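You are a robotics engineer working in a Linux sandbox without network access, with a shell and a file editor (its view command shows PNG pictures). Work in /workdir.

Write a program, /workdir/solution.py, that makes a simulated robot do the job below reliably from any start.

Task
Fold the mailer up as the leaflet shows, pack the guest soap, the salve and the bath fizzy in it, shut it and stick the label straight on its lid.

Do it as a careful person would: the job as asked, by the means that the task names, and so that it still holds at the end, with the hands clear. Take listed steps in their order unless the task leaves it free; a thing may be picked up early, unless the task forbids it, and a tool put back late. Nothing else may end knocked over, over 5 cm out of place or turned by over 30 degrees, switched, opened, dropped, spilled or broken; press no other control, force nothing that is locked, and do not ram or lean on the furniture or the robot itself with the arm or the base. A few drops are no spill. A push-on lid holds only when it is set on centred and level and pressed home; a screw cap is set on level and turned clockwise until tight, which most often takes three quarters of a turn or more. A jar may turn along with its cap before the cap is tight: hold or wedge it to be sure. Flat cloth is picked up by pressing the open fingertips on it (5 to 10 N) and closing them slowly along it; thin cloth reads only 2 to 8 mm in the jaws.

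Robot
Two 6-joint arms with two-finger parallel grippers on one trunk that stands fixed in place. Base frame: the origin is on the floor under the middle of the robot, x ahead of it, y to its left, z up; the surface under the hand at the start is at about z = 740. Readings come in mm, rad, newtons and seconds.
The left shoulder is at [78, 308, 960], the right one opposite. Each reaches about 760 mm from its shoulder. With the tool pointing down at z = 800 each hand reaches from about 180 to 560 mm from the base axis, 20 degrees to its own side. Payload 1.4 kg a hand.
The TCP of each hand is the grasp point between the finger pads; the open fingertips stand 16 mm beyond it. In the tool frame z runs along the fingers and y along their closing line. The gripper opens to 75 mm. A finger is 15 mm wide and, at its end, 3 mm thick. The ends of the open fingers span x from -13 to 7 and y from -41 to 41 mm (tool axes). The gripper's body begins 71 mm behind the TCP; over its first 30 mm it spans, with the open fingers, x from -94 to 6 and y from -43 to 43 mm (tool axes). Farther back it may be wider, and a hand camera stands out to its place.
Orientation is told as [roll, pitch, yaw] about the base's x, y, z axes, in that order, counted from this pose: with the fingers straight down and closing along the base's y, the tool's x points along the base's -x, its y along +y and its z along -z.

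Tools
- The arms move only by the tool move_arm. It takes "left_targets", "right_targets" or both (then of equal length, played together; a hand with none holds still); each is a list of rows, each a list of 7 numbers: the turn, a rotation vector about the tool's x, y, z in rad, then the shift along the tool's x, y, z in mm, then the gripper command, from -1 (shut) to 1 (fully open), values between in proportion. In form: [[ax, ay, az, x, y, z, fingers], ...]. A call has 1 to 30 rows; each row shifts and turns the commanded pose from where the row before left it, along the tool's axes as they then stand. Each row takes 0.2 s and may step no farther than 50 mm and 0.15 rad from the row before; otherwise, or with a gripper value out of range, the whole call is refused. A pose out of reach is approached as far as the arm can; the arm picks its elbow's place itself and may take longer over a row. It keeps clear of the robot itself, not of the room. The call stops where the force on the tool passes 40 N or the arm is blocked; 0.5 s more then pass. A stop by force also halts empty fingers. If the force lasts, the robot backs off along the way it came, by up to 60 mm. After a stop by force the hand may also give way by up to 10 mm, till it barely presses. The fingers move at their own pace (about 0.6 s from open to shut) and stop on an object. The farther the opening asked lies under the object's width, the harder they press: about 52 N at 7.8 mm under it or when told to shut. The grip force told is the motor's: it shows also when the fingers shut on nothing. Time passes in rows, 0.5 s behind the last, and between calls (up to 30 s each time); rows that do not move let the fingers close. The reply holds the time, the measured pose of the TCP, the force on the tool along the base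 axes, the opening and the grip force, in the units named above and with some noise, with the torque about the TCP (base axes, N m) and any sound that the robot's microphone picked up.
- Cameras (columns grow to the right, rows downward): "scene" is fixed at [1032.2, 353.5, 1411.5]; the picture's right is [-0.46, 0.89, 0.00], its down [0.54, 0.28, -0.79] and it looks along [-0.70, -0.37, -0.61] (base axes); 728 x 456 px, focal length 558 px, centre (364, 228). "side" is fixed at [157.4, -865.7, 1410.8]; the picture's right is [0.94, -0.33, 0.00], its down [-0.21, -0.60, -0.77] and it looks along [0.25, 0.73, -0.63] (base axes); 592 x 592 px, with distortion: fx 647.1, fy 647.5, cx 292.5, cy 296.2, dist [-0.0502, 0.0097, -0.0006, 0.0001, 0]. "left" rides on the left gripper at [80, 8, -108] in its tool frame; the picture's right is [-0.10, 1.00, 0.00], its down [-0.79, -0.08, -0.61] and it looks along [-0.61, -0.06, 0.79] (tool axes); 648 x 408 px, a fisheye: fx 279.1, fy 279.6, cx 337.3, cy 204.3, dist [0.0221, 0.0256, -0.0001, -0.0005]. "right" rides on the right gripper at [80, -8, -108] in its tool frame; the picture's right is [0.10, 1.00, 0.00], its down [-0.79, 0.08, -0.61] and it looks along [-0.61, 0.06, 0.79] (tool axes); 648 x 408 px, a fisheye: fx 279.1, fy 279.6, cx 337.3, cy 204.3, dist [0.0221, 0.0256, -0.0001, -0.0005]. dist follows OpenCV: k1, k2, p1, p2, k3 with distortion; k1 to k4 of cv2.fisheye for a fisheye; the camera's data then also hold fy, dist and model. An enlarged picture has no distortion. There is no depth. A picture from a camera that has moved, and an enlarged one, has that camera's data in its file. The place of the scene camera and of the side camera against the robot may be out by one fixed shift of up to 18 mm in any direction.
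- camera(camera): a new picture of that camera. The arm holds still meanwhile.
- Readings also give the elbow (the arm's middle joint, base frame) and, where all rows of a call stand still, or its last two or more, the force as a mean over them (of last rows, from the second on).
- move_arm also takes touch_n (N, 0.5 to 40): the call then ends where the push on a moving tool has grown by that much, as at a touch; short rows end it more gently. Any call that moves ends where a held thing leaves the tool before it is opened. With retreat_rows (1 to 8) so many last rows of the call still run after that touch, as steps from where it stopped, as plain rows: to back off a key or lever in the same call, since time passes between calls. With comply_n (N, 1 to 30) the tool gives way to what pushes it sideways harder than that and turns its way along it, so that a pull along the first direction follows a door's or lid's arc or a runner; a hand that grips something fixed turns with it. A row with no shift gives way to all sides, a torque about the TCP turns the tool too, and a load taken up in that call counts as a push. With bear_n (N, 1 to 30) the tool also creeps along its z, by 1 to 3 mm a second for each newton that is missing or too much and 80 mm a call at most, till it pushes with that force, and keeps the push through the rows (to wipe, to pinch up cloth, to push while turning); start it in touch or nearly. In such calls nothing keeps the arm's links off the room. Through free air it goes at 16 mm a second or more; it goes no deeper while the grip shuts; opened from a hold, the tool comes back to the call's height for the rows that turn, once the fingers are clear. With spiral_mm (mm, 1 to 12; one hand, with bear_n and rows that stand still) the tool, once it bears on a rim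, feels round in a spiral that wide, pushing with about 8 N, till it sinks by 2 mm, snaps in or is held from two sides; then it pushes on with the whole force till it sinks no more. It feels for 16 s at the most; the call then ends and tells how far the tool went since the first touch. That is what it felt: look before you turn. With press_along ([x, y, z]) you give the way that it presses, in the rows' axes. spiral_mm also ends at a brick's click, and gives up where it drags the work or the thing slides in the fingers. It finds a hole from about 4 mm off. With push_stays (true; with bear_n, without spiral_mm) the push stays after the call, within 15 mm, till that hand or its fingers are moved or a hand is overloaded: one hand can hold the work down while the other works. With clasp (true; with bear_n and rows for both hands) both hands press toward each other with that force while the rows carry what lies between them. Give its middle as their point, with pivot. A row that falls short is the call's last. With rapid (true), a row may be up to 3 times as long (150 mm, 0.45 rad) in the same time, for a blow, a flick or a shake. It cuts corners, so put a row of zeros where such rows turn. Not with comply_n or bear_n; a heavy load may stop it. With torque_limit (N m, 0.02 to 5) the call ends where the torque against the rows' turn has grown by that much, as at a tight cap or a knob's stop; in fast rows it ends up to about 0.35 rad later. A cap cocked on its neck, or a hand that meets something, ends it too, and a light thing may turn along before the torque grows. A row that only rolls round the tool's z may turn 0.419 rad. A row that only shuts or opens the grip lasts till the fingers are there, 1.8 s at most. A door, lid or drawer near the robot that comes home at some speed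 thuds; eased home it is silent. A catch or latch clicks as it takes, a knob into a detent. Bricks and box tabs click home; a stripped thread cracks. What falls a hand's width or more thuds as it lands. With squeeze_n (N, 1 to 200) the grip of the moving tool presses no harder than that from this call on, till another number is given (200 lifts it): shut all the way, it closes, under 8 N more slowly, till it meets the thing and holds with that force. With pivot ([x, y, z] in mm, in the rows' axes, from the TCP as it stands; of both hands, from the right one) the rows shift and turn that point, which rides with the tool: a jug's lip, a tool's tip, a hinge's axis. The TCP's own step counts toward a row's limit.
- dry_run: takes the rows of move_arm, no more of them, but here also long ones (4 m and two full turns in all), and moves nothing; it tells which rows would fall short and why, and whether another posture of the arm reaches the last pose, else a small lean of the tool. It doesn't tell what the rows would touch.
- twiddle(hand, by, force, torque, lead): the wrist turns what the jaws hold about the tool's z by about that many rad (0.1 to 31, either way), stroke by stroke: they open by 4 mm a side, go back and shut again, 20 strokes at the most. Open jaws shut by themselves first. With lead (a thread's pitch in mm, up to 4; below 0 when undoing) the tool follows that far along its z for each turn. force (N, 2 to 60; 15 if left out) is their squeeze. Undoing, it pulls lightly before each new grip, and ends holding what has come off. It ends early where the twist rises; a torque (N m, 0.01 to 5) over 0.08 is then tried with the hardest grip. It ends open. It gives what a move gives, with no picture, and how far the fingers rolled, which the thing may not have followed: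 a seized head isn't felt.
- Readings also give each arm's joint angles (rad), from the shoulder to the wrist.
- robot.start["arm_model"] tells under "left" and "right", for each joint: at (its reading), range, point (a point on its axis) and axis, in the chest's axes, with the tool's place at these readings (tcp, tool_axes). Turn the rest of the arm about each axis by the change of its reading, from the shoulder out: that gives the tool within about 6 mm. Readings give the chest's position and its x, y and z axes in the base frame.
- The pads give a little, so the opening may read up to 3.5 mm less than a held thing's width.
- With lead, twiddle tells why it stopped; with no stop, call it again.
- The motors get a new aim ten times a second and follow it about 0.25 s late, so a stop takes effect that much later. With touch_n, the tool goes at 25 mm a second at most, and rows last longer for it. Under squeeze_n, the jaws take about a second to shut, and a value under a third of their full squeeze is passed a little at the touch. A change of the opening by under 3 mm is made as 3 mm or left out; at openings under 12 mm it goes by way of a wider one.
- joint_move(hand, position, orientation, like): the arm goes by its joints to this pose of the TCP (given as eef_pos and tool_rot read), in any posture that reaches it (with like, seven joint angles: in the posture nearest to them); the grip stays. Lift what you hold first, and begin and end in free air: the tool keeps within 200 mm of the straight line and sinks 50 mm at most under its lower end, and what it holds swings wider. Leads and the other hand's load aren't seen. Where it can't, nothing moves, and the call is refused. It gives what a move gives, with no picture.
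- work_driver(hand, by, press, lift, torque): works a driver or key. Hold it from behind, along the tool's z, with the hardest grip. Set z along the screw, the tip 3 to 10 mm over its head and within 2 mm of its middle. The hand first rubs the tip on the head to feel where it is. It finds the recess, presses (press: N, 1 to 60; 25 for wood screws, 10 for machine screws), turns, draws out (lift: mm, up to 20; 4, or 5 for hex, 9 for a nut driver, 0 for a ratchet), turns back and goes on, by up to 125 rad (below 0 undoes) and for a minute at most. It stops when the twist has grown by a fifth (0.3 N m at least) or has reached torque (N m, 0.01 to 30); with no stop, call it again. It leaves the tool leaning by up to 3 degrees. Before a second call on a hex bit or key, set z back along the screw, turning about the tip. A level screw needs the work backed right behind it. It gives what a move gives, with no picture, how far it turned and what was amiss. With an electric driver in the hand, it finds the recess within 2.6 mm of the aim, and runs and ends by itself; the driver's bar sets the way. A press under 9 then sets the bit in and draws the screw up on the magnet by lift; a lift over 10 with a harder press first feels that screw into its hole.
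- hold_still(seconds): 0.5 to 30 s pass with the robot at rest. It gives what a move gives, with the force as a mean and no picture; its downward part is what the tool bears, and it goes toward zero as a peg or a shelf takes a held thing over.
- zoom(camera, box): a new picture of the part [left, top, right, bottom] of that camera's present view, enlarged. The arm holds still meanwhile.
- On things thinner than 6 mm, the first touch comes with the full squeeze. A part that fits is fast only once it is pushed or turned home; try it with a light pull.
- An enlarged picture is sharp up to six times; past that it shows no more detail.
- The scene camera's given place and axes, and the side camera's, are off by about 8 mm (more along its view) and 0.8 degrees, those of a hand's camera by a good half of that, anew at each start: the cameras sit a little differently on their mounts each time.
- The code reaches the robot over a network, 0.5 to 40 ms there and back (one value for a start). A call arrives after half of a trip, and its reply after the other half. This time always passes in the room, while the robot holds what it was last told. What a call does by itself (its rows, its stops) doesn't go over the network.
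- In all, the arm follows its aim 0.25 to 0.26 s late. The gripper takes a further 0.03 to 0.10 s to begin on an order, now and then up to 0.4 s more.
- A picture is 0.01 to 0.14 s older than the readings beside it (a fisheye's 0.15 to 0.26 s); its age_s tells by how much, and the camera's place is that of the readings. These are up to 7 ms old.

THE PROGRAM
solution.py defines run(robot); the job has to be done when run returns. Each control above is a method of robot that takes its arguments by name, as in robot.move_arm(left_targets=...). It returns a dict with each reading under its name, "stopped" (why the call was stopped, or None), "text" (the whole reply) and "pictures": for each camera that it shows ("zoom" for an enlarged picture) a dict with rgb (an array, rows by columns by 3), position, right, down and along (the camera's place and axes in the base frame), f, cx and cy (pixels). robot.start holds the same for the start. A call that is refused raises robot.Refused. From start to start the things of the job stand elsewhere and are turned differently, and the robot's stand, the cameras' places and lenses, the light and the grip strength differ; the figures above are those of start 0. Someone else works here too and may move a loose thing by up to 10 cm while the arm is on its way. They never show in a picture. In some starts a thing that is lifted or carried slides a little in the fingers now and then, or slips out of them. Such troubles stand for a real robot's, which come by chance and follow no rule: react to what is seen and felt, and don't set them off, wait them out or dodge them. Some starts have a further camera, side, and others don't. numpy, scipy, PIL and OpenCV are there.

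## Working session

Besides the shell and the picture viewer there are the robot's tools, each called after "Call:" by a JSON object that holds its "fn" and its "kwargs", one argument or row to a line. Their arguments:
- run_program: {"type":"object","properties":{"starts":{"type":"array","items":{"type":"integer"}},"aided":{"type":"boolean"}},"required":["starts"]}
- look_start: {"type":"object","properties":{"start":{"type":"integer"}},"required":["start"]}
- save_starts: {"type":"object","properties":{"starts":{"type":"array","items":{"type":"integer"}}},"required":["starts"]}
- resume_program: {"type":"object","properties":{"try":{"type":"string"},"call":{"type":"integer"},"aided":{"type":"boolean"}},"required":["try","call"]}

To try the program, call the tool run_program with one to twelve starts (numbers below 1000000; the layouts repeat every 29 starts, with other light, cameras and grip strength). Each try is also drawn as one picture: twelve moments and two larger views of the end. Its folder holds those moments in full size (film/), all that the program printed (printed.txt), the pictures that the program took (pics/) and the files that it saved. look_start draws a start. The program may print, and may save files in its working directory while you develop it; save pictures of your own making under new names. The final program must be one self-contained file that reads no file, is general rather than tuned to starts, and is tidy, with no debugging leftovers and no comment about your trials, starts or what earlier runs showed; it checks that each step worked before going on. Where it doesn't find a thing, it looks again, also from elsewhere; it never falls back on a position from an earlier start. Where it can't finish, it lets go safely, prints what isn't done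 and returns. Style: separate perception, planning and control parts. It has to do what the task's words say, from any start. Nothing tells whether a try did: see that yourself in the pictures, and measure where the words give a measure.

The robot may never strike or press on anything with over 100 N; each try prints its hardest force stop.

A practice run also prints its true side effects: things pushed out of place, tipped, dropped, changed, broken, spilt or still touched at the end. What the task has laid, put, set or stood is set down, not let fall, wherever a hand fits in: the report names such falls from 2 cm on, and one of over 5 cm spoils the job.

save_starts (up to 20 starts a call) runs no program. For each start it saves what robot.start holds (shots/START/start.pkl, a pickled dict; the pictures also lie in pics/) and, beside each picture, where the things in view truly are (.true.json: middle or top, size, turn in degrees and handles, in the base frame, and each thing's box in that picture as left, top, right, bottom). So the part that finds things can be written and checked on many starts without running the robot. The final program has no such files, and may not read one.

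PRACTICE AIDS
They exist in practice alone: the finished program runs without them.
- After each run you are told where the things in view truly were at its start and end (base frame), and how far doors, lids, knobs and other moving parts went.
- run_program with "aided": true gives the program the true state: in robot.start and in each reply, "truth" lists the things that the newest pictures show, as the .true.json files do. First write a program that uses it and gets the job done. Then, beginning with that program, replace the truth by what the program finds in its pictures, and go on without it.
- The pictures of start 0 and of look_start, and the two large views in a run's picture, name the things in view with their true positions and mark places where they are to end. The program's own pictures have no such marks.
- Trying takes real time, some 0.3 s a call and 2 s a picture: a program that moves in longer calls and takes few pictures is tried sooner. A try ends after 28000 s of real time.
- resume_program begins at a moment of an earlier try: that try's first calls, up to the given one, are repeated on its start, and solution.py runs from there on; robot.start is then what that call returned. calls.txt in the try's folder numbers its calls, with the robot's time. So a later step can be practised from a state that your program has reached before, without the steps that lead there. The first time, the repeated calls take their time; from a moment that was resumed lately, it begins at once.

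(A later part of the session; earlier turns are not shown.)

```bash
cd /workdir && cat src/30_view.py | sed -n 1,110p; cat vw.py
```

```text
# ======================================================================================
# Perception
# ======================================================================================

WOOD = np.array([175, 140, 89], np.float32)
# Hues, as 100 times the logarithms of red and of blue over green.
PALETTE = (("wood", (22, -45)), ("wood", (15, -31)), ("wood", (42, -48)), ("teal", (-55, -9)),
           ("green", (-14, -28)), ("pink", (33, -17)), ("white", (3, -8)))


class View:
    """A picture with its lens, and its camera's pose (x right, y down, z along the view)."""

    def __init__(self, picture):
        self.rgb = np.asarray(picture["rgb"], np.float32)
        self.size = np.array(self.rgb.shape[1::-1])
        self.focal = np.array([picture["f"], picture.get("fy") or picture["f"]])
        self.centre = np.array([picture["cx"], picture["cy"]]) - 0.5
        self.model = picture.get("model")
        self.dist = np.array(picture.get("dist", ()), float)
        u, _, vt = np.linalg.svd(np.array([picture[k] for k in ("right", "down", "along")]).T)
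        self.pose = pose(picture["position"], u @ vt)

    def fisheye_gain(self, angle):
        return 1 + sum(k * angle ** (2 * n + 2) for n, k in enumerate(self.dist))

    def pixels(self, points):
        local = apply(inverse(self.pose), points)
        if self.model == "fisheye":
            radius = np.linalg.norm(local[..., :2], axis=-1, keepdims=True) + 1e-9
            angle = np.arctan2(radius, local[..., 2:])
            flat = local[..., :2] / radius * angle * self.fisheye_gain(np.minimum(angle, 1.5))
        else:
            flat = local[..., :2] / np.maximum(local[..., 2:], 1.0)
            if self.dist.any():
                k1, k2, p1, p2, k3 = self.dist
                r2 = np.minimum((flat ** 2).sum(-1, keepdims=True), 1.5)
                flat = (flat * (1 + k1 * r2 + k2 * r2 ** 2 + k3 * r2 ** 3
                                + 2 * (flat @ (p2, p1))[..., None]) + r2 * (p2, p1))
        return self.centre + self.focal * flat

    def local_rays(self, pixels):
        flat = (np.asarray(pixels, float).reshape(-1, 2) - self.centre) / self.focal
        if self.model == "fisheye":
            radius = np.linalg.norm(flat, axis=1, keepdims=True) + 1e-9
            angle = radius
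            for _ in range(12):
                angle = radius / self.fisheye_gain(angle)
            return np.c_[flat / radius * np.sin(angle), np.cos(angle)]
        if self.dist.any():
            flat = cv2.undistortPoints(flat[:, None], np.eye(3), self.dist)[:, 0]
        return unit(np.c_[flat, np.ones(len(flat))])

    def on_level(self, pixels, z):
        """Where the rays through these pixels meet the level plane at height z."""
        rays = self.local_rays(pixels) @ self.pose[:3, :3].T
        return self.pose[:3, 3] + rays * ((z - self.pose[2, 3]) / np.minimum(rays[:, 2:], -0.02))

    def shows(self, pixels, border=3):
        inside = ((pixels >= border) & (pixels < self.size - border)).all(-1)
        if self.model == "fisheye":
            inside &= np.linalg.norm((pixels - self.centre) / self.focal, axis=-1) < 1.13
        return inside

    def colours(self):
        """The name of each pixel's colour."""
        rgb = cv2.GaussianBlur(self.rgb, (0, 0), 0.8) + 4
        hues = 100 * np.log(rgb[..., ::2] / rgb[..., 1:2])
        names, centres = zip(*PALETTE)
        colours = np.array(names)[cdist(hues.reshape(-1, 2), centres).argmin(1)].reshape(hues.shape[:2])
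        colours[(colours == "white") & (rgb[..., 1] < 128)] = "grey"
        colours[rgb[..., 1] < np.where(np.isin(colours, ("grey", "wood")), 55, 22)] = "black"
        return colours

    def evidence(self, inside, outside):
        """1 where a pixel has a colour of the thing, -1 where it has one of its background."""
        return np.isin(self.colours, inside.split()).astype(np.float32) - np.isin(self.colours, outside.split())


def sample(image, pixels):
    """Interpolated values of an image at a two-dimensional array of pixels."""
    pixels = np.asarray(pixels, np.float32)
    return cv2.remap(image, pixels[..., 0], pixels[..., 1], cv2.INTER_LINEAR)


def is_teal(rgb):
    red, green, blue = np.moveaxis(rgb, -1, 0)
    return (green > 1.2 * red) & (blue > 1.12 * red) & (green - red > 9) & (blue > 0.8 * green)


def is_wood(rgb):
    red, green, blue = np.moveaxis(rgb, -1, 0)
    return (red > 1.25 * blue) & (red > 1.03 * green) & (green > 1.05 * blue) & (red > 45)


def white_balance(view):
    """The gains that give the wooden table its usual colour in a camera's pictures."""
    pixels = view.pixels(table_grid(10)[30:58, 35:115])
    colours = sample(view.rgb, pixels)[view.shows(pixels)]
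    return WOOD / np.median(np.vstack([WOOD, colours[is_wood(colours)]]), 0)


class Outline:
    """Signed distance from the edge of the flat blank, in the box frame."""

    ORIGIN, SCALE = np.array([-330, -220]), 4

    def __init__(self):
        mask = np.zeros((620 * self.SCALE, 660 * self.SCALE), np.uint8)
import sys; sys.path.insert(0,'/workdir')
from lib import *
import lib,pickle,glob,time
np.set_printoptions(suppress=True, linewidth=170, precision=1)
def load(d,want=''):
    out=[]
    with open(d+'/views.pkl','rb') as f:
        while True:
            try: x=pickle.load(f)
            except EOFError: return out
            if want in x['tag']:
                v=View.__new__(View); v.__dict__.update(x); v.rgb=cv2.imdecode(x['rgb'],1).astype(np.float32); out.append(v)
def montage(ims,cols,w=480,name='/workdir/tmp/m.png'):
    ims=[cv2.resize(np.clip(i,0,255).astype(np.uint8),(w,int(i.shape[0]*w/i.shape[1])),interpolation=cv2.INTER_AREA) for i in ims]; h=max(i.shape[0] for i in ims)
    ims=[np.pad(i,((0,h-i.shape[0]),(0,0),(0,0))) for i in ims]; ims+=[ims[0]*0]*(-len(ims)%cols)
    cv2.imwrite(name,np.vstack([np.hstack(ims[i:i+cols]) for i in range(0,len(ims),cols)])[:,:,::-1])
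def tr(V,name):
    for v in V:
        for t in v.truth:
            if t['name']==name: return np.array([*t['centre'][:2],t['yaw']])
import io
class Up(pickle.Unpickler):
    def persistent_load(s,n): return getattr(lib,n)
def ck(path): return Up(io.BytesIO(pickle.load(open(path,'rb'))['blob'])).load()
L=pickle.load(open('/workdir/tmp/layouts.pkl','rb'))
def start_views(s):
    V={c:View(p) for c,p in pickle.load(open(f'/workdir/shots/{s}/start.pkl','rb'))['pictures'].items()}
    for v in V.values(): v.rgb=v.rgb*white_balance(v)
    return V
def true_room(s):
    l=L[s]; r=Room(); G={n:on_table(*p[:2],y)@pose((0,0,5)) for n,(p,y) in l['goods'].items()}
    r.furnish(l['label']@pose((0,0,75)),G,l['leaflet']); r.table_edge=apply(l['box'],mailer_points({}))[:,0].min()-10; r.goods=G; return r
SHORT={'front wall':'front','back wall':'back','lid':'lid'}
def tname(n):
    n=n.replace('mailer ','')
    return SHORT.get(n,n.replace('wall top','top').replace(' wall','').replace('lid wing','flap').replace('lid ','').replace('tuck flap','tuck'))
def abbr(n): return ''.join(w[0] for w in n.split()) if ' ' in n else n
def observations(d):
    """lazy list of observations: dict(n,hand,names,tag,raw views)"""
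    out={}
    with open(d+'/views.pkl','rb') as f:
        while True:
            try: x=pickle.load(f)
            except EOFError: break
            if x['obs']: out.setdefault(x['obs'][0],[]).append(x)
    return out
def decode(xs):
    V={}
    for x in xs:
        v=View.__new__(View); v.__dict__.update(x); v.rgb=(cv2.imdecode(x['rgb'],1)*x['gain']).astype(np.float32); V[x['cam']]=v
    return V
def true_state(V):
    v0=list(V.values())[0]
    T={t['name']:t for v in V.values() for t in v.truth}; m=T.get('mailer')
    P={tname(n):t for n,t in T.items() if 'now' in t}; A={n:t['now'] for n,t in P.items()}|{'pitch':m['tilt']}; B=on_table(*m['centre'][:2],m['yaw'])
    for w in('front','back'):
        ears=[n for n in P if n.endswith(w+' ear') or w=='back' and 'flap' in n]
        if w not in P and ears:
            def err(a):
                fr=panel_frames(v0.angles|A|{w:a}); return sum(np.linalg.norm(apply(B@fr[n],[*(PANELS[n].outline.min(0)+PANELS[n].outline.max(0))/2,1.5])-P[n]['centre'])**2 for n in ears)
            A[w]=float(min(np.arange(0,140),key=err))
    return v0.gauge@B,A
def wire(v,box,angles,col=(255,0,0),im=None):
    im=np.clip(v.rgb,0,255).astype(np.uint8).copy() if im is None else im; fr=panel_frames(angles)
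    for n,p in PANELS.items(): cv2.polylines(im,[np.round(16*v.pixels(apply(box@fr[n],rim(p.outline,1.5)))).astype(np.int32)],True,col,1,cv2.LINE_AA,4)
    return im
def why(room,hand,tip,opening=None):
    a=joint_angles(hand,tip); e=2*np.degrees(np.r_[a-JOINT_LOW,JOINT_HIGH-a]); C={f'J{e.argmin()%6+1}{"-+"[e.argmin()//6]}':e.min(),'reach':10+spare_reach(a)}
    B=arm_balls(hand,a); d=B[:,2]-TABLE_Z-B[:,3]; C[f'table{d.argmin()}']=d.min()
    for n,(f,m,h) in room.blocks.items():
        d=box_distance((B[:,:3]-f[:3,3])@f[:3,:3],m,h)-B[:,3]; C[f'{n[:4]}{d.argmin()}']=d.min()
    k=min(C,key=C.get); return f'{C[k]:.0f}{k}'
```

```bash
cd /workdir && python tmp/errs.py 085 087; grep -n "def teal_borders" -A22 src/30_view.py
```

```text
085_start1 #532 shut_lid  lid84(91)
085_start2 #236 fold_ears  front95(89); #309 roll_side 1,5,-0; #328 seat_side  lo99(90); #334 latch_sid -0,8,-0; #357 seat_side  ro73(90); #549 shut_lid 2,4,-0 lid81(91)
085_start4 #272 raise_sid  front80(89)
085_start8 #164 raise_wal -2,-7,2; #347 seat_side  ro98(90); #523 shut_lid  lid84(91); #580 stick_lab -0,6,-0 lid82(91)
087_start11 #157 raise_wal 0,-4,-0; #219 fold_ears  front103(90); #247 raise_sid  front83(89); #260 roll_side  front76(89)
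087_start13 #245 raise_sid  front102(89); #586 stick_lab  lid85(91)
087_start14 #383 seat_side  ro76(90)
087_start15 #266 raise_sid  front82(88); #358 seat_side  ro76(90); #546 shut_lid 10,-0,-0
087_start16 #304 raise_sid  front93(86); #317 roll_side  front92(83); #365 seat_side 0,-5,0 ro75(90); #371 latch_sid -1,-6,0; #392 set_down 2,-11,0; #410 set_down 2,-13,1; #431 set_down 3,-13,1
087_start9 #178 raise_wal -2,-6,0
451
175:def teal_borders(view, width=9):
176-    """Subpixel points, with their normals, where teal card ends against so many pixels of wood or cut edge."""
177-    image = cv2.GaussianBlur(view.rgb, (0, 0), 0.6)
178-    teal = is_teal(image).astype(np.uint8)
179-    contours = [c[:, 0] for c in cv2.findContours(teal, cv2.RETR_LIST, cv2.CHAIN_APPROX_NONE)[0]
180-                if len(c) > 30]
181-    if not contours:
182-        return np.zeros((2, 0, 2))
183-    points = np.vstack(contours)
184-    slope = np.stack(np.gradient(cv2.GaussianBlur(teal.astype(np.float32), (0, 0), 1.5))[::-1], -1)
185-    normals = -unit(slope[points[:, 1], points[:, 0]])
186-    steps = np.arange(-4, width + 0.1, 0.5)
187-    colours = sample(image, points[:, None] + steps[:, None] * normals[:, None])
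188-    beyond = colours[:, -4:].mean(1)
189-    cool = colours[..., 1:].sum(-1) - colours[..., 0] * (beyond[:, 1:].sum(-1) / (beyond[:, 0] + 1e-3))[:, None]
190-    cool /= np.maximum(cool[:, :3].mean(1, keepdims=True), 1.0)
191-    rows, cross = np.arange(len(points)), np.argmax(cool < 0.5, 1)
192-    before, after = cool[rows, cross - 1], cool[rows, cross]
193-    shift = steps[cross - 1] + 0.5 * (before - 0.5) / np.maximum(before - after, 1e-6)
194-    return np.array([points + shift[:, None] * normals, normals])[:, is_wood(beyond) & (cross > 3) & (cross < 14)]
195-
196-
197-def locate_camera(view, blank):
```

```bash
cd /workdir && ./py tmp/o2.py 087_start16 | tail -14; ./py tmp/o2.py 087_start16 388 2>&1 | tail -1; ./lg.sh 087 16 pack | tail -22
```

```text
260 fold_left_ea l ERR -0.7,-1.8,-0.0 h -2,-2,2 t 0,0,0  0.98
270 raise_side r ERR 1.8,-1.5,0.6 h -4,-0,-1 t 1,-0,0 front=88(90) back=86(84) 0.98
283 roll_side r ERR -0.1,0.6,0.3 h -4,-1,-3 t -0,-0,0 front=90(89) back=83(84) 0.98
299 raise_side l ERR -0.4,0.3,0.3 h 2,-1,1 t 1,1,1 front=95(86) back=83(84) 0.96
312 roll_side l ERR -1.2,-0.9,-0.5 h -2,-1,-2 t 0,1,2 front=77(83) back=82(84) 0.95
331 seat_side - ERR -0.3,-0.1,-0.8 h  t -1,0,1 lo=89(90) 0.94
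337 latch_side l ERR -0.7,0.7,-0.5 h -1,2,-1 t -0,0,1  0.94
347 hold_side l ERR -0.2,-1.9,-0.4 h -1,-0,-2 t -0,0,1  0.94
360 seat_side - ERR 0.2,-4.9,0.0 h  t -1,0,0 ro=75(90) 0.91
366 latch_side r ERR -0.5,-4.6,0.4 h 2,-2,1 t 0,0,0  0.92
387 set_down l ERR 2.0,-9.4,0.4 h 0,-4,1 t 1,-0,0  0.94
405 set_down l ERR 1.6,-13.1,0.7 h 1,-4,-1 t 0,-0,0  0.93
426 set_down l ERR 2.1,-14.3,0.7 h -0,-1,-0 t 0,-0,0  0.94
437 hold_side r ERR 1.2,-10.3,0.9 h 1,-5,-1 t -1,0,0  0.87
KeyError: 388
===== pack call 378
    fit guest soap 1.5,5.5,-1.0,0.0
#392   observe set_down left 361,-39,-86 moved 3,-4,1  ERR 2.0,-11.1,0.1 trim 0,-4,0
#393 set_down L(-2,4,13) F(1,0,4) g48.0 | back=89 | off -2,11,0
#395 set_down L(-1,8,93) F(1,1,-4) g58.0 | lid=-1 | off -2,11,0
    fit salve 2.5,0.0,0.0,0.0
#410   observe set_down left 359,-39,-86 moved 0,-2,0  ERR 1.8,-13.0,0.6 trim 1,-5,-1
#411 set_down L(-55,7,17) F(0,-1,2) g46.8 | off -2,13,-1
#413 set_down L(-56,8,98) F(1,0,-4) g57.8 | off -2,13,-1
    fit bath fizzy 5.5,-4.5,0.0,0.0
   !![423] left hand out of reach, approached as far as the arm can: row 6 (row 6: the arm can't take that pose from this posture; short by 11.0 mm an
#431   observe set_down left 359,-40,-85 moved 1,0,0  ERR 2.8,-13.2,0.9 
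#432 set_down L(53,7,16) F(3,2,1) g46.5 | off -3,13,-1
#434 set_down L(52,7,98) F(-1,0,-3) g57.5 | off -3,13,-1
===== fold_flaps call 436
    plan_place lid 359,-40,-85 (-8) -> 378,8,-90 (21) 2.2s
FAILED fold_flaps the mailer doesn't look as it should
#457 at L(-352,-43,222) F(1,-1,0) g0.0 R(98,-27,93) F(0,0,1) g30.0 | off -1,10,-1
```

```bash
cd /workdir && ./py tmp/o2.py 087_start16 405 2>&1 | tail -1
```

```text
405 set_down l ERR 1.6,-13.1,0.7 h 1,-4,-1 t 0,-0,0  0.93
```

View /workdir/tmp/m.png

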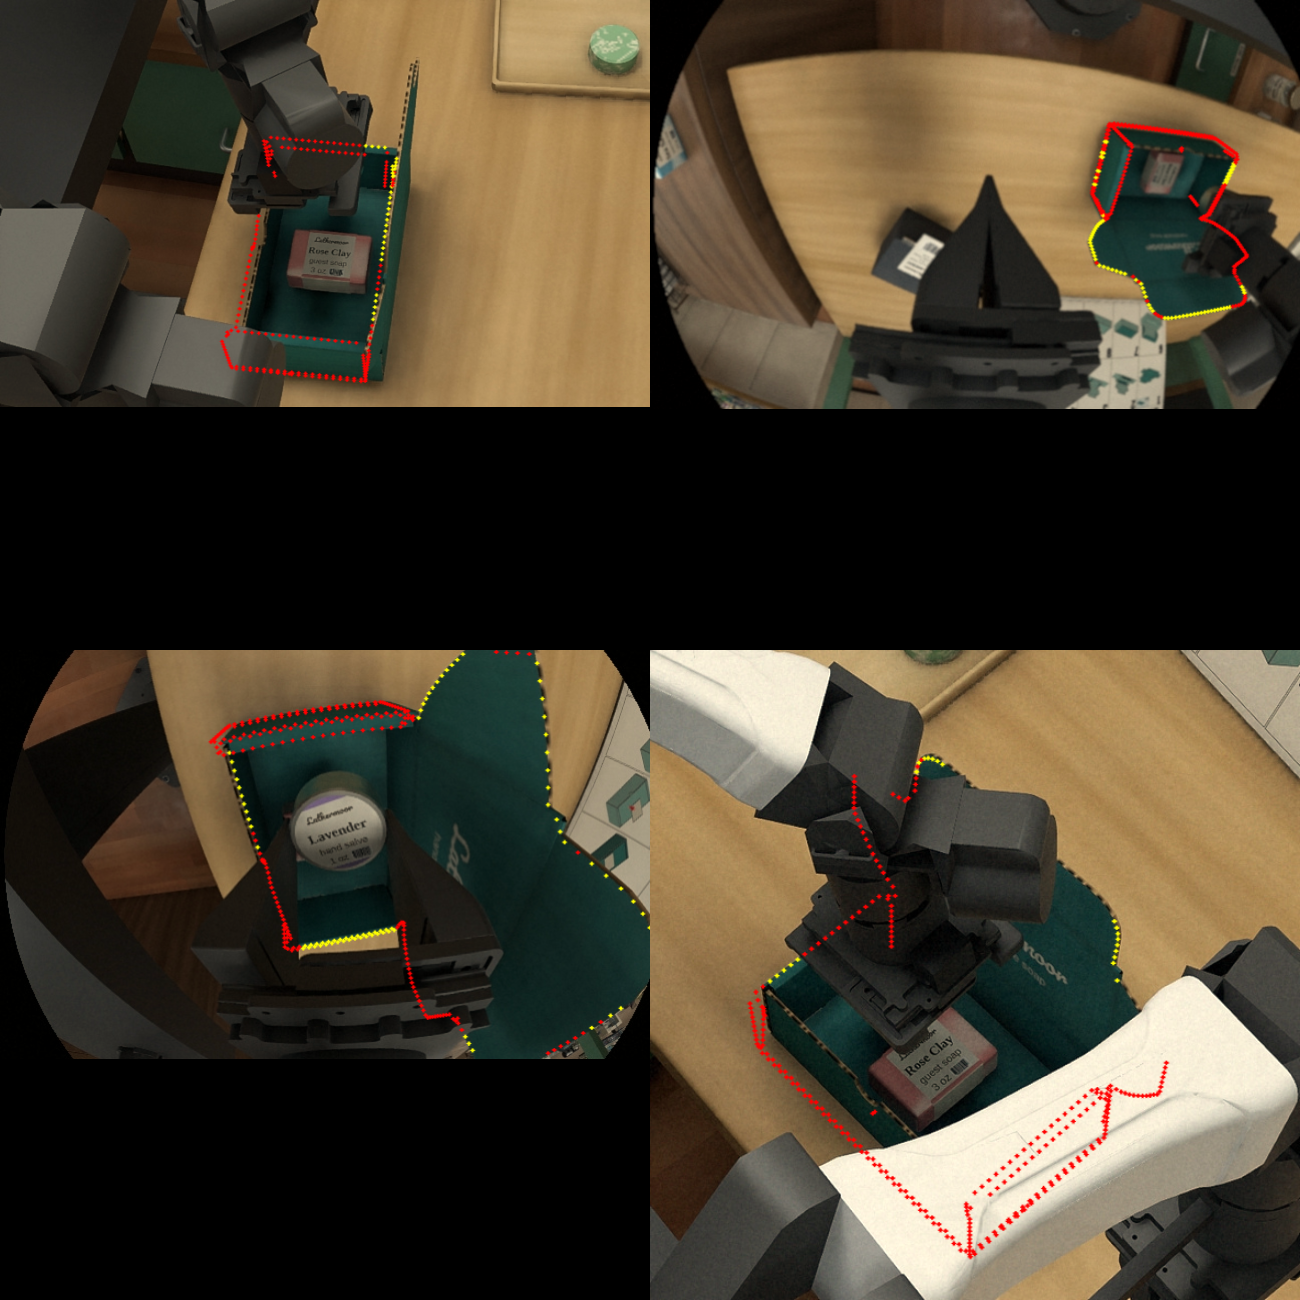

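```bash
cd /workdir && cat > tmp/o4.py <<'EOF'
from vw import *
COL={'wood':(200,150,80),'teal':(0,160,160),'green':(0,255,0),'pink':(255,100,200),'white':(255,255,255),'grey':(128,128,128),'black':(0,0,0)}
O=observations('/workdir/runs/'+sys.argv[1]); V=decode(O[int(sys.argv[2])]); ims=[]
for c in sys.argv[3:]:
    v=V[c]; im=np.zeros(v.rgb.shape,np.uint8)
    for k,col in COL.items(): im[v.colours==k]=col
    b=(255*(np.clip(v.rgb,0,255)/255)**.55).astype(np.uint8).copy()
    for p in teal_borders(v,3)[0]: cv2.circle(b,tuple(np.round(p).astype(int)),1,(255,0,0),-1)
    ims+=[im,b]
montage(ims,2,500)
EOF
./py tmp/o4.py 087_start16 405 side left
```

```text
(no output)
```

View /workdir/tmp/m.png

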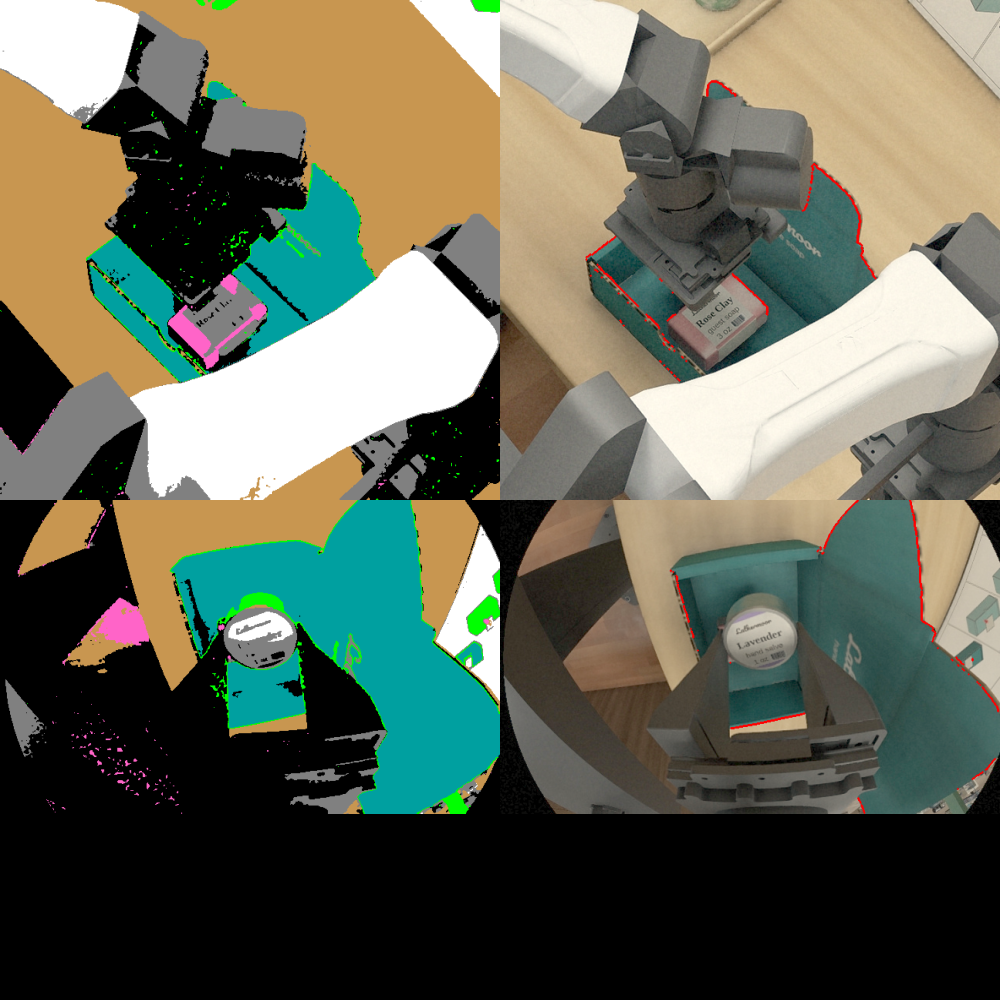

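```bash
cd /workdir && cat > tmp/b1.py <<'EOF'
# bench: MailerFit on recorded observations; args: stride offset [noside]
import os; os.environ['OMP_NUM_THREADS']=os.environ['OPENBLAS_NUM_THREADS']='1'
from vw import *
import multiprocessing as mp
cv2.setNumThreads(1)
stride,off=int(sys.argv[1]),int(sys.argv[2]); RUNS=os.environ.get('RUNS','085 087').split()
def one(d):
    out=[]; O=observations(d)
    for i,n in enumerate(O):
        if (i+len(d)+int(d.split('start')[1]))%stride!=off: continue
        V=decode(O[n][:len({x['cam'] for x in O[n]})]); v=V['scene']; _,hand,names=v.obs
        if v.gauge is None: continue
        try: B,A=true_state(V)
        except Exception: continue
        if A['pitch']>25 or separation(B,v.box)[0]>30: continue
        if 'noside' in sys.argv: V.pop('side',0)
        if v.tag in('raise_side','roll_side'): names=('back',); v.angles['front']=88
        if v.tag=='fold_ears' and hand=='left' and names==('front',): names=(); v.angles['front']=88
        if v.angles.get('right outer')==90 or v.angles.get('left outer')==90: v.angles['front']=v.angles['back']=88
        rng=np.random.default_rng(n); b0=moved(B,*rng.uniform(-1,1,3)*(9,9,3))
        t=time.time(); f=MailerFit(V,b0,v.angles,names); f.cover(False); f.sharpen(); b,a=f.state(f.x)
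        out.append((d.split('/')[-1].replace('_start','/'),n,v.tag,place_of(inverse(B)@b),{k:(a[k],A[k]) for k in names if k in A and k!='pitch'},f.silhouette.share(f.body(f.x)),time.time()-t))
    return out
if __name__=='__main__':
    with mp.Pool(2) as p: R=sum(p.map(one,sorted(sum((glob.glob(f'/workdir/runs/{r}_*') for r in RUNS),[])),1),[])
    E=np.abs([r[3] for r in R]); print(len(R),'rms',np.sqrt((E**2).mean(0)).round(2).tolist(),'p95',np.percentile(E,95,axis=0).round(1),'time %.1f'%np.mean([r[6] for r in R]),'share min',np.sort([r[5] for r in R])[:5].round(2).tolist())
    print('; '.join(f"{r[0]} {r[1]} {r[2][:8]} "+(','.join('%.0f'%x for x in r[3]) if abs(r[3]).max()>3.5 else '')+''.join(f' {abbr(k)}{a:.0f}({b:.0f})' for k,(a,b) in r[4].items() if abs(a-b)>5) for r in R if abs(r[3]).max()>3.5 or any(abs(a-b)>5 for a,b in r[4].values())))
EOF
time ./py tmp/b1.py 2 0
```

```text
216 rms [0.95, 1.27, 0.48] p95 [2.  2.9 0.9] time 0.6 share min [0.92, 0.93, 0.94, 0.95, 0.96]
085/1 304 seat_sid  lo99(90); 085/1 454 fold_fla 1,4,-2; 085/1 571 stick_la  lid86(91); 085/2 323 seat_sid 1,5,-1; 085/2 544 shut_lid 2,4,-0 lid81(91); 085/8 159 raise_wa -2,-7,2; 085/8 319 latch_si -1,5,-0; 085/8 342 seat_sid  ro102(90); 087/11 152 raise_wa 1,-4,-0; 087/14 378 seat_sid  ro76(90); 087/16 366 latch_si -1,-5,0
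real	1m9.915s
user	2m12.974s
sys	0m0.672s
```

```bash
cd /workdir && cat > tmp/e.py <<'EOF'
from rep import *
rep('src/34_folded.py','''        borders = [np.concatenate([teal_borders(view, 3), np.full((2, 1, 2), 1e4)], 1) for view in self.views]
''','''        borders = [np.concatenate([teal_borders(view, 3), teal_borders(view, 7), np.full((2, 1, 2), 1e4)], 1)
                   for view in self.views]
''')
EOF
./py tmp/e.py; ./py tmp/b1.py 2 0; sed -i 's/(green - red > 9)/(green - red > 6)/' src/30_view.py;  ./py tmp/b1.py 2 0; sed -i 's/20 if name in loose else 3 if name in PANELS/20 if name in loose else 1 if name in PANELS/' src/34_folded.py;  ./py tmp/b1.py 2 0
```

```text
216 rms [0.95, 1.12, 0.46] p95 [2.  2.4 0.9] time 0.6 share min [0.93, 0.93, 0.95, 0.95, 0.96]
085/1 304 seat_sid  lo98(90); 085/1 571 stick_la  lid84(91); 085/2 323 seat_sid 1,4,-1; 085/2 544 shut_lid 1,4,-0 lid82(91); 085/8 159 raise_wa -3,-7,2; 087/11 152 raise_wa 0,-4,-0; 087/14 378 seat_sid  ro76(90)
216 rms [0.95, 1.16, 0.47] p95 [2.  2.4 0.9] time 0.6 share min [0.93, 0.93, 0.95, 0.95, 0.96]
085/1 304 seat_sid  lo98(90); 085/1 571 stick_la  lid84(91); 085/2 323 seat_sid 1,5,-1; 085/2 544 shut_lid 1,4,-0 lid82(91); 085/8 159 raise_wa -3,-7,2; 087/11 152 raise_wa 0,-4,-0; 087/14 378 seat_sid  ro75(90)
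216 rms [0.91, 1.15, 0.47] p95 [2.  2.5 0.9] time 0.6 share min [0.93, 0.93, 0.95, 0.95, 0.96]
085/1 304 seat_sid  lo99(90); 085/1 571 stick_la  lid84(91); 085/2 323 seat_sid 0,5,-1; 085/2 544 shut_lid  lid82(91); 085/8 159 raise_wa -3,-7,2; 085/8 342 seat_sid  ro100(90); 087/11 152 raise_wa 0,-4,-0; 087/14 378 seat_sid  ro76(90)
```

```bash
cd /workdir && sed -i 's/(green - red > 6)/(green - red > 9)/' src/30_view.py; sed -i 's/20 if name in loose else 1 if name in PANELS/20 if name in loose else 1.5 if name in PANELS/' src/34_folded.py; ./py tmp/b1.py 2 1; ./py tmp/o2.py 085_start2 323 544
```

```text
220 rms [0.87, 1.05, 0.43] p95 [1.9 2.  0.8] time 0.6 share min [0.93, 0.93, 0.94, 0.95, 0.96]
085/1 333 seat_sid  ro95(90); 085/17 302 roll_sid  back84(90); 085/2 329 latch_si 0,5,-1; 087/9 173 raise_wa -2,-5,0
323 seat_side - ERR -0.2,-1.0,-0.2 h  t -0,1,1 lo=96(90) 0.97
544 shut_lid - ERR 1.6,3.8,-0.1 h  t 0,0,0 lid=81(91) 0.97
```

View /workdir/tmp/m.png

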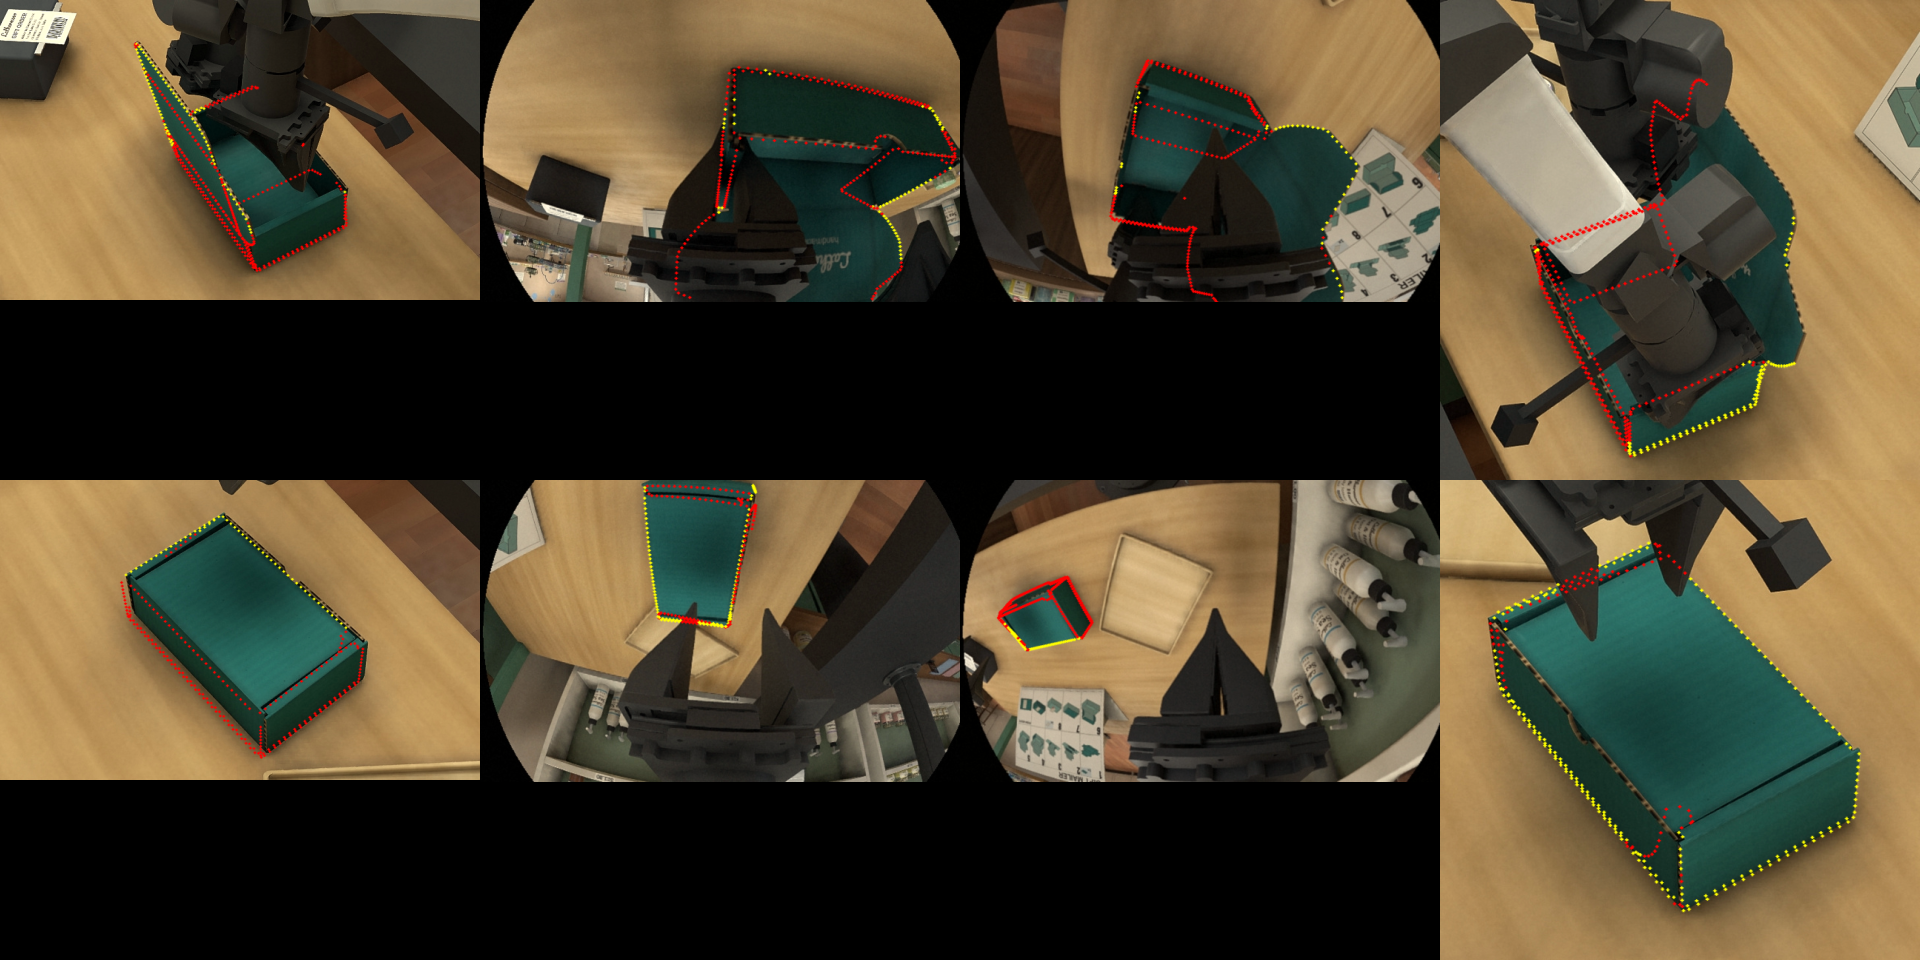

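```bash
cd /workdir && grep -n "is_teal\|teal_borders" src/*.py; cat > tmp/e.py <<'EOF'
from rep import *
rep('src/30_view.py','''    teal = is_teal(image).astype(np.uint8)
''','''    teal = (is_teal(image) | (view.colours == "teal")).astype(np.uint8)
''')
rep('src/60_job.py','{"lid": 90, "tuck": 90}','{"lid": 90, "tuck": 115}')
rep('tmp/b1.py',"        rng=np","        if v.angles.get('tuck')==90: v.angles['tuck']=115; v.angles['lid']=90\n        rng=np")
EOF
./py tmp/e.py; ./py tmp/b1.py 2 0; ./py tmp/b1.py 2 1 noside
```

```text
src/30_view.py:87:def is_teal(rgb):
src/30_view.py:175:def teal_borders(view, width=9):
src/30_view.py:178:    teal = is_teal(image).astype(np.uint8)
src/30_view.py:199:    borders, _ = teal_borders(view)
src/34_folded.py:100:        borders = [np.concatenate([teal_borders(view, 3), teal_borders(view, 7), np.full((2, 1, 2), 1e4)], 1)
216 rms [1.0, 1.06, 0.45] p95 [2.3 2.1 0.8] time 0.6 share min [0.93, 0.93, 0.94, 0.95, 0.96]
085/1 304 seat_sid  lo98(90); 085/2 240 fold_ear  back78(86); 085/2 261 raise_si  back78(86); 085/2 323 seat_sid  lo73(90); 085/8 159 raise_wa -2,-7,2; 085/8 342 seat_sid  ro100(90); 087/11 152 raise_wa 0,-4,-0; 087/11 255 roll_sid  back81(88); 087/13 332 seat_sid  ro95(90); 087/14 378 seat_sid  ro76(90); 087/15 468 fold_fla  rf81(94)
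220 rms [1.07, 1.1, 0.45] p95 [2.2 2.2 0.9] time 0.4 share min [0.95, 0.95, 0.95, 0.95, 0.95]
085/1 333 seat_sid  ro73(90); 085/17 167 raise_wa -0,-5,0; 085/17 302 roll_sid  back84(90); 085/2 274 roll_sid  back79(86); 085/2 304 roll_sid  back77(84); 085/4 331 seat_sid  lo73(90); 085/8 445 fold_fla  rf88(93); 087/15 167 raise_wa 2,-4,-1; 087/16 178 raise_wa 1,-4,-1; 087/16 360 seat_sid  ro77(90); 087/9 173 raise_wa -3,-4,0
```

```bash
cd /workdir && ./py tmp/o2.py 085_start2 240
```

```text
240 fold_ears l ERR 0.4,0.2,-0.1 h -1,2,-1 t 0,0,0 back=78(86) 0.97
```

View /workdir/tmp/m.png

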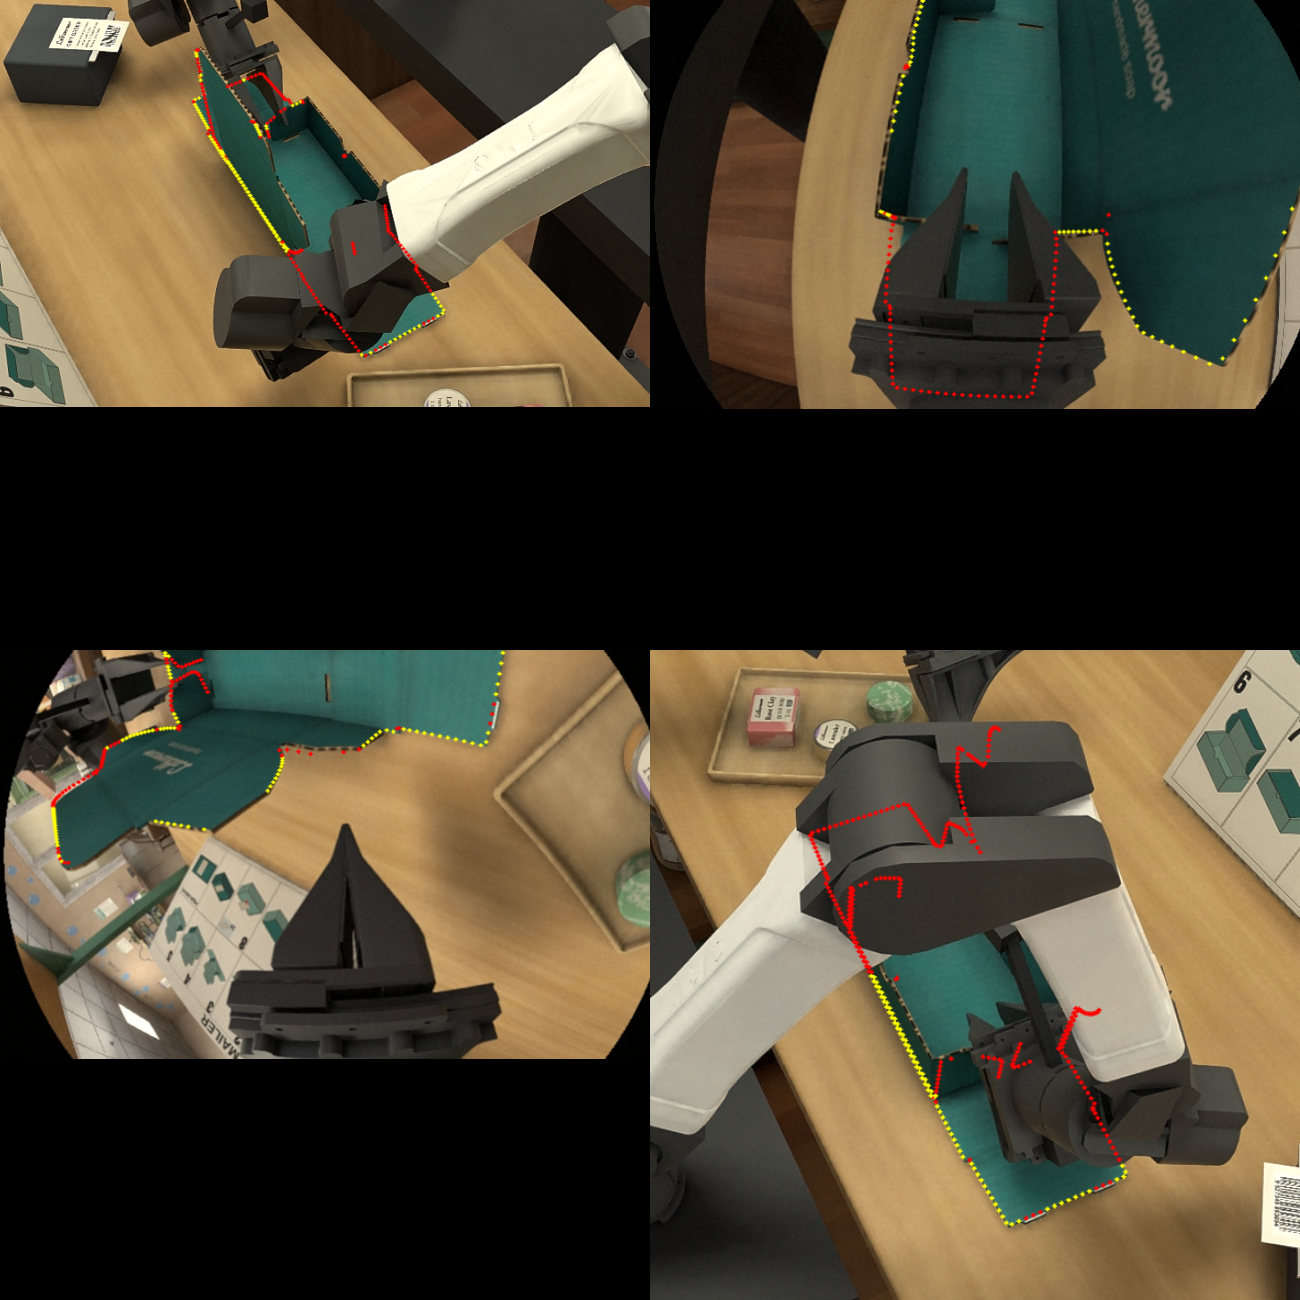

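```bash
cd /workdir && cat > tmp/o5.py <<'EOF'
from vw import *
for d in sorted(glob.glob('runs/08[57]_*')):
    O=observations(d); out=[]
    for n,xs in O.items():
        T={tname(t['name']):t['now'] for x in xs for t in x['truth'] if 'now' in t}
        if 'lid' in T and T['lid']<30 and (not out or abs(out[-1][1]-T['lid'])>1): out.append((xs[0]['tag'][:9],round(T['lid'])))
    print(d[5:],out)
EOF
./py tmp/o5.py; grep -a -o "lid=-\?[0-9]* " runs/085_start2/log.txt | tr -d '\n'; grep -a "plan_.*heave" runs/085_start2/log.txt runs/087_start15/log.txt
```

```text
085_start1 [('take_flap', 0), ('set_down', -1), ('fold_flap', 0)]
085_start10 []
085_start17 [('place_bla', 0), ('raise_wal', -2), ('set_walls', 1), ('fold_ears', -2)]
085_start2 [('take_flap', 0), ('fold_flap', -1)]
085_start3 [('take_flap', 0)]
085_start4 [('take_flap', 0), ('fold_flap', -1)]
085_start6 []
085_start8 [('take_flap', 0), ('raise_wal', -2), ('set_walls', 1), ('fold_ears', -1)]
087_start10 [('take_flap', 0)]
087_start11 [('take_flap', 0), ('fold_ears', -2)]
087_start12 [('take_flap', 0)]
087_start13 [('place_bla', 0), ('fold_ears', -1), ('set_down', -6), ('fold_flap', -1), ('fold_flap', -4), ('fold_flap', -2)]
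087_start14 [('take_flap', 0), ('raise_wal', 6), ('set_walls', 8), ('fold_ears', 5), ('latch_sid', 0)]
087_start15 [('place_bla', 0), ('set_down', -1)]
087_start16 [('take_flap', 0), ('set_down', -1)]
087_start18 [('place_bla', 0), ('fold_ears', -2)]
087_start19 [('take_flap', 0)]
087_start6 []
087_start7 [('place_bla', 0)]
087_start9 [('take_flap', 0), ('fold_ears', -2)]
lid=2 lid=-1 lid=1 lid=-1 lid=4 lid=6 lid=1 lid=-1 lid=2 lid=39 lid=91 runs/085_start2/log.txt:    plan_heave ['0,50,14', '86,32,14', '49,25,14', '24,45,14'] 1.4s
runs/085_start2/log.txt:    plan_second_heave ((56, 24, 42), (116, -7, 42), (80, 0, 42)) 0.5s
runs/087_start15/log.txt:    plan_heave ['0,65,10', '86,32,10', '49,25,10', '24,45,10'] 0.6s
runs/087_start15/log.txt:    plan_second_heave ((56, 24, 38), (116, -7, 38), (80, 0, 38)) 0.2s
```

```bash
cd /workdir && cat > tmp/o5.py <<'EOF'
from vw import *
for d,n in (('085_start2',240),('085_start2',261),('087_start11',255),('087_start15',468),('087_start14',378)):
    V=decode(observations('runs/'+d)[n]); B,A=true_state(V); v=V['scene']
    f=MailerFit(V,v.box,v.angles,v.obs[2]); f.cover(False); a0=f.state(f.x)[1]; f.sharpen(); b,a=f.state(f.x)
    print(d,n,{abbr(k):(round(a0[k]),round(a[k]),round(A.get(k,-99))) for k in a if abs(a[k]-v.angles.get(k,0))>2.5})
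EOF
./py tmp/o5.py
```

```text
085_start2 240 {'back': (87, 78, 86), 'lid': (0, 11, 0), 'rf': (6, 9, 10)}
085_start2 261 {'front': (95, 88, 89), 'back': (88, 78, 86), 'lid': (0, 11, -99), 'rf': (6, 12, -99)}
087_start11 255 {'front': (83, 77, 89), 'back': (87, 82, 88), 'lid': (0, 7, -99), 'lf': (0, 3, 0), 'ro': (53, 50, -99), 'rf': (6, 14, -99)}
087_start15 468 {'front': (84, 90, 90), 'back': (83, 89, 90)}
087_start14 378 {'ro': (75, 76, 90), 'rt': (45, 49, 74), 'ri': (64, 67, 105)}
```

```bash
cd /workdir && sed -i 's/20 if name in loose else 1.5 if name in PANELS else 0.4/20 if name in loose else 0.4/' src/34_folded.py; sed -i "s/v.angles\['front'\]=v.angles\['back'\]=88/v.angles['front']=v.angles['back']=min(89,A.get('back',A.get('front',88))+1)/" tmp/b1.py; sed -i "s/^        rng=np/        if v.angles.get('front',0)>90: v.angles['front']=88\n        rng=np/" tmp/b1.py;  ./py tmp/b1.py 1 0;  sed -i 's/20 if name in loose else 0.4/20 if name in loose else 0.8 if name in PANELS else 0.4/' src/34_folded.py;  ./py tmp/b1.py 1 0
```

```text
436 rms [0.96, 1.02, 0.44] p95 [2.1 2.2 0.8] time 0.5 share min [0.93, 0.93, 0.93, 0.93, 0.95]
085/1 304 seat_sid  lo98(90); 085/1 333 seat_sid  ro96(90); 085/17 302 roll_sid  back82(90); 085/2 323 seat_sid  lo73(90); 085/8 159 raise_wa -3,-7,2; 085/8 342 seat_sid  ro102(90); 087/11 152 raise_wa 0,-4,-0; 087/13 332 seat_sid  ro98(90); 087/14 378 seat_sid  ro76(90); 087/9 173 raise_wa -2,-5,0
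436 rms [0.97, 1.01, 0.44] p95 [2.1 2.  0.8] time 0.6 share min [0.93, 0.93, 0.93, 0.93, 0.94]
085/1 304 seat_sid  lo98(90); 085/1 333 seat_sid  ro96(90); 085/17 302 roll_sid  back83(90); 085/2 240 fold_ear  back80(86); 085/2 323 seat_sid  lo73(90); 085/8 159 raise_wa -3,-7,2; 085/8 342 seat_sid  ro102(90); 085/8 445 fold_fla  rf82(93); 087/11 152 raise_wa 0,-4,-0; 087/13 332 seat_sid  ro97(90); 087/14 378 seat_sid  ro76(90); 087/15 468 fold_fla  rf79(94); 087/9 173 raise_wa -2,-5,0
```

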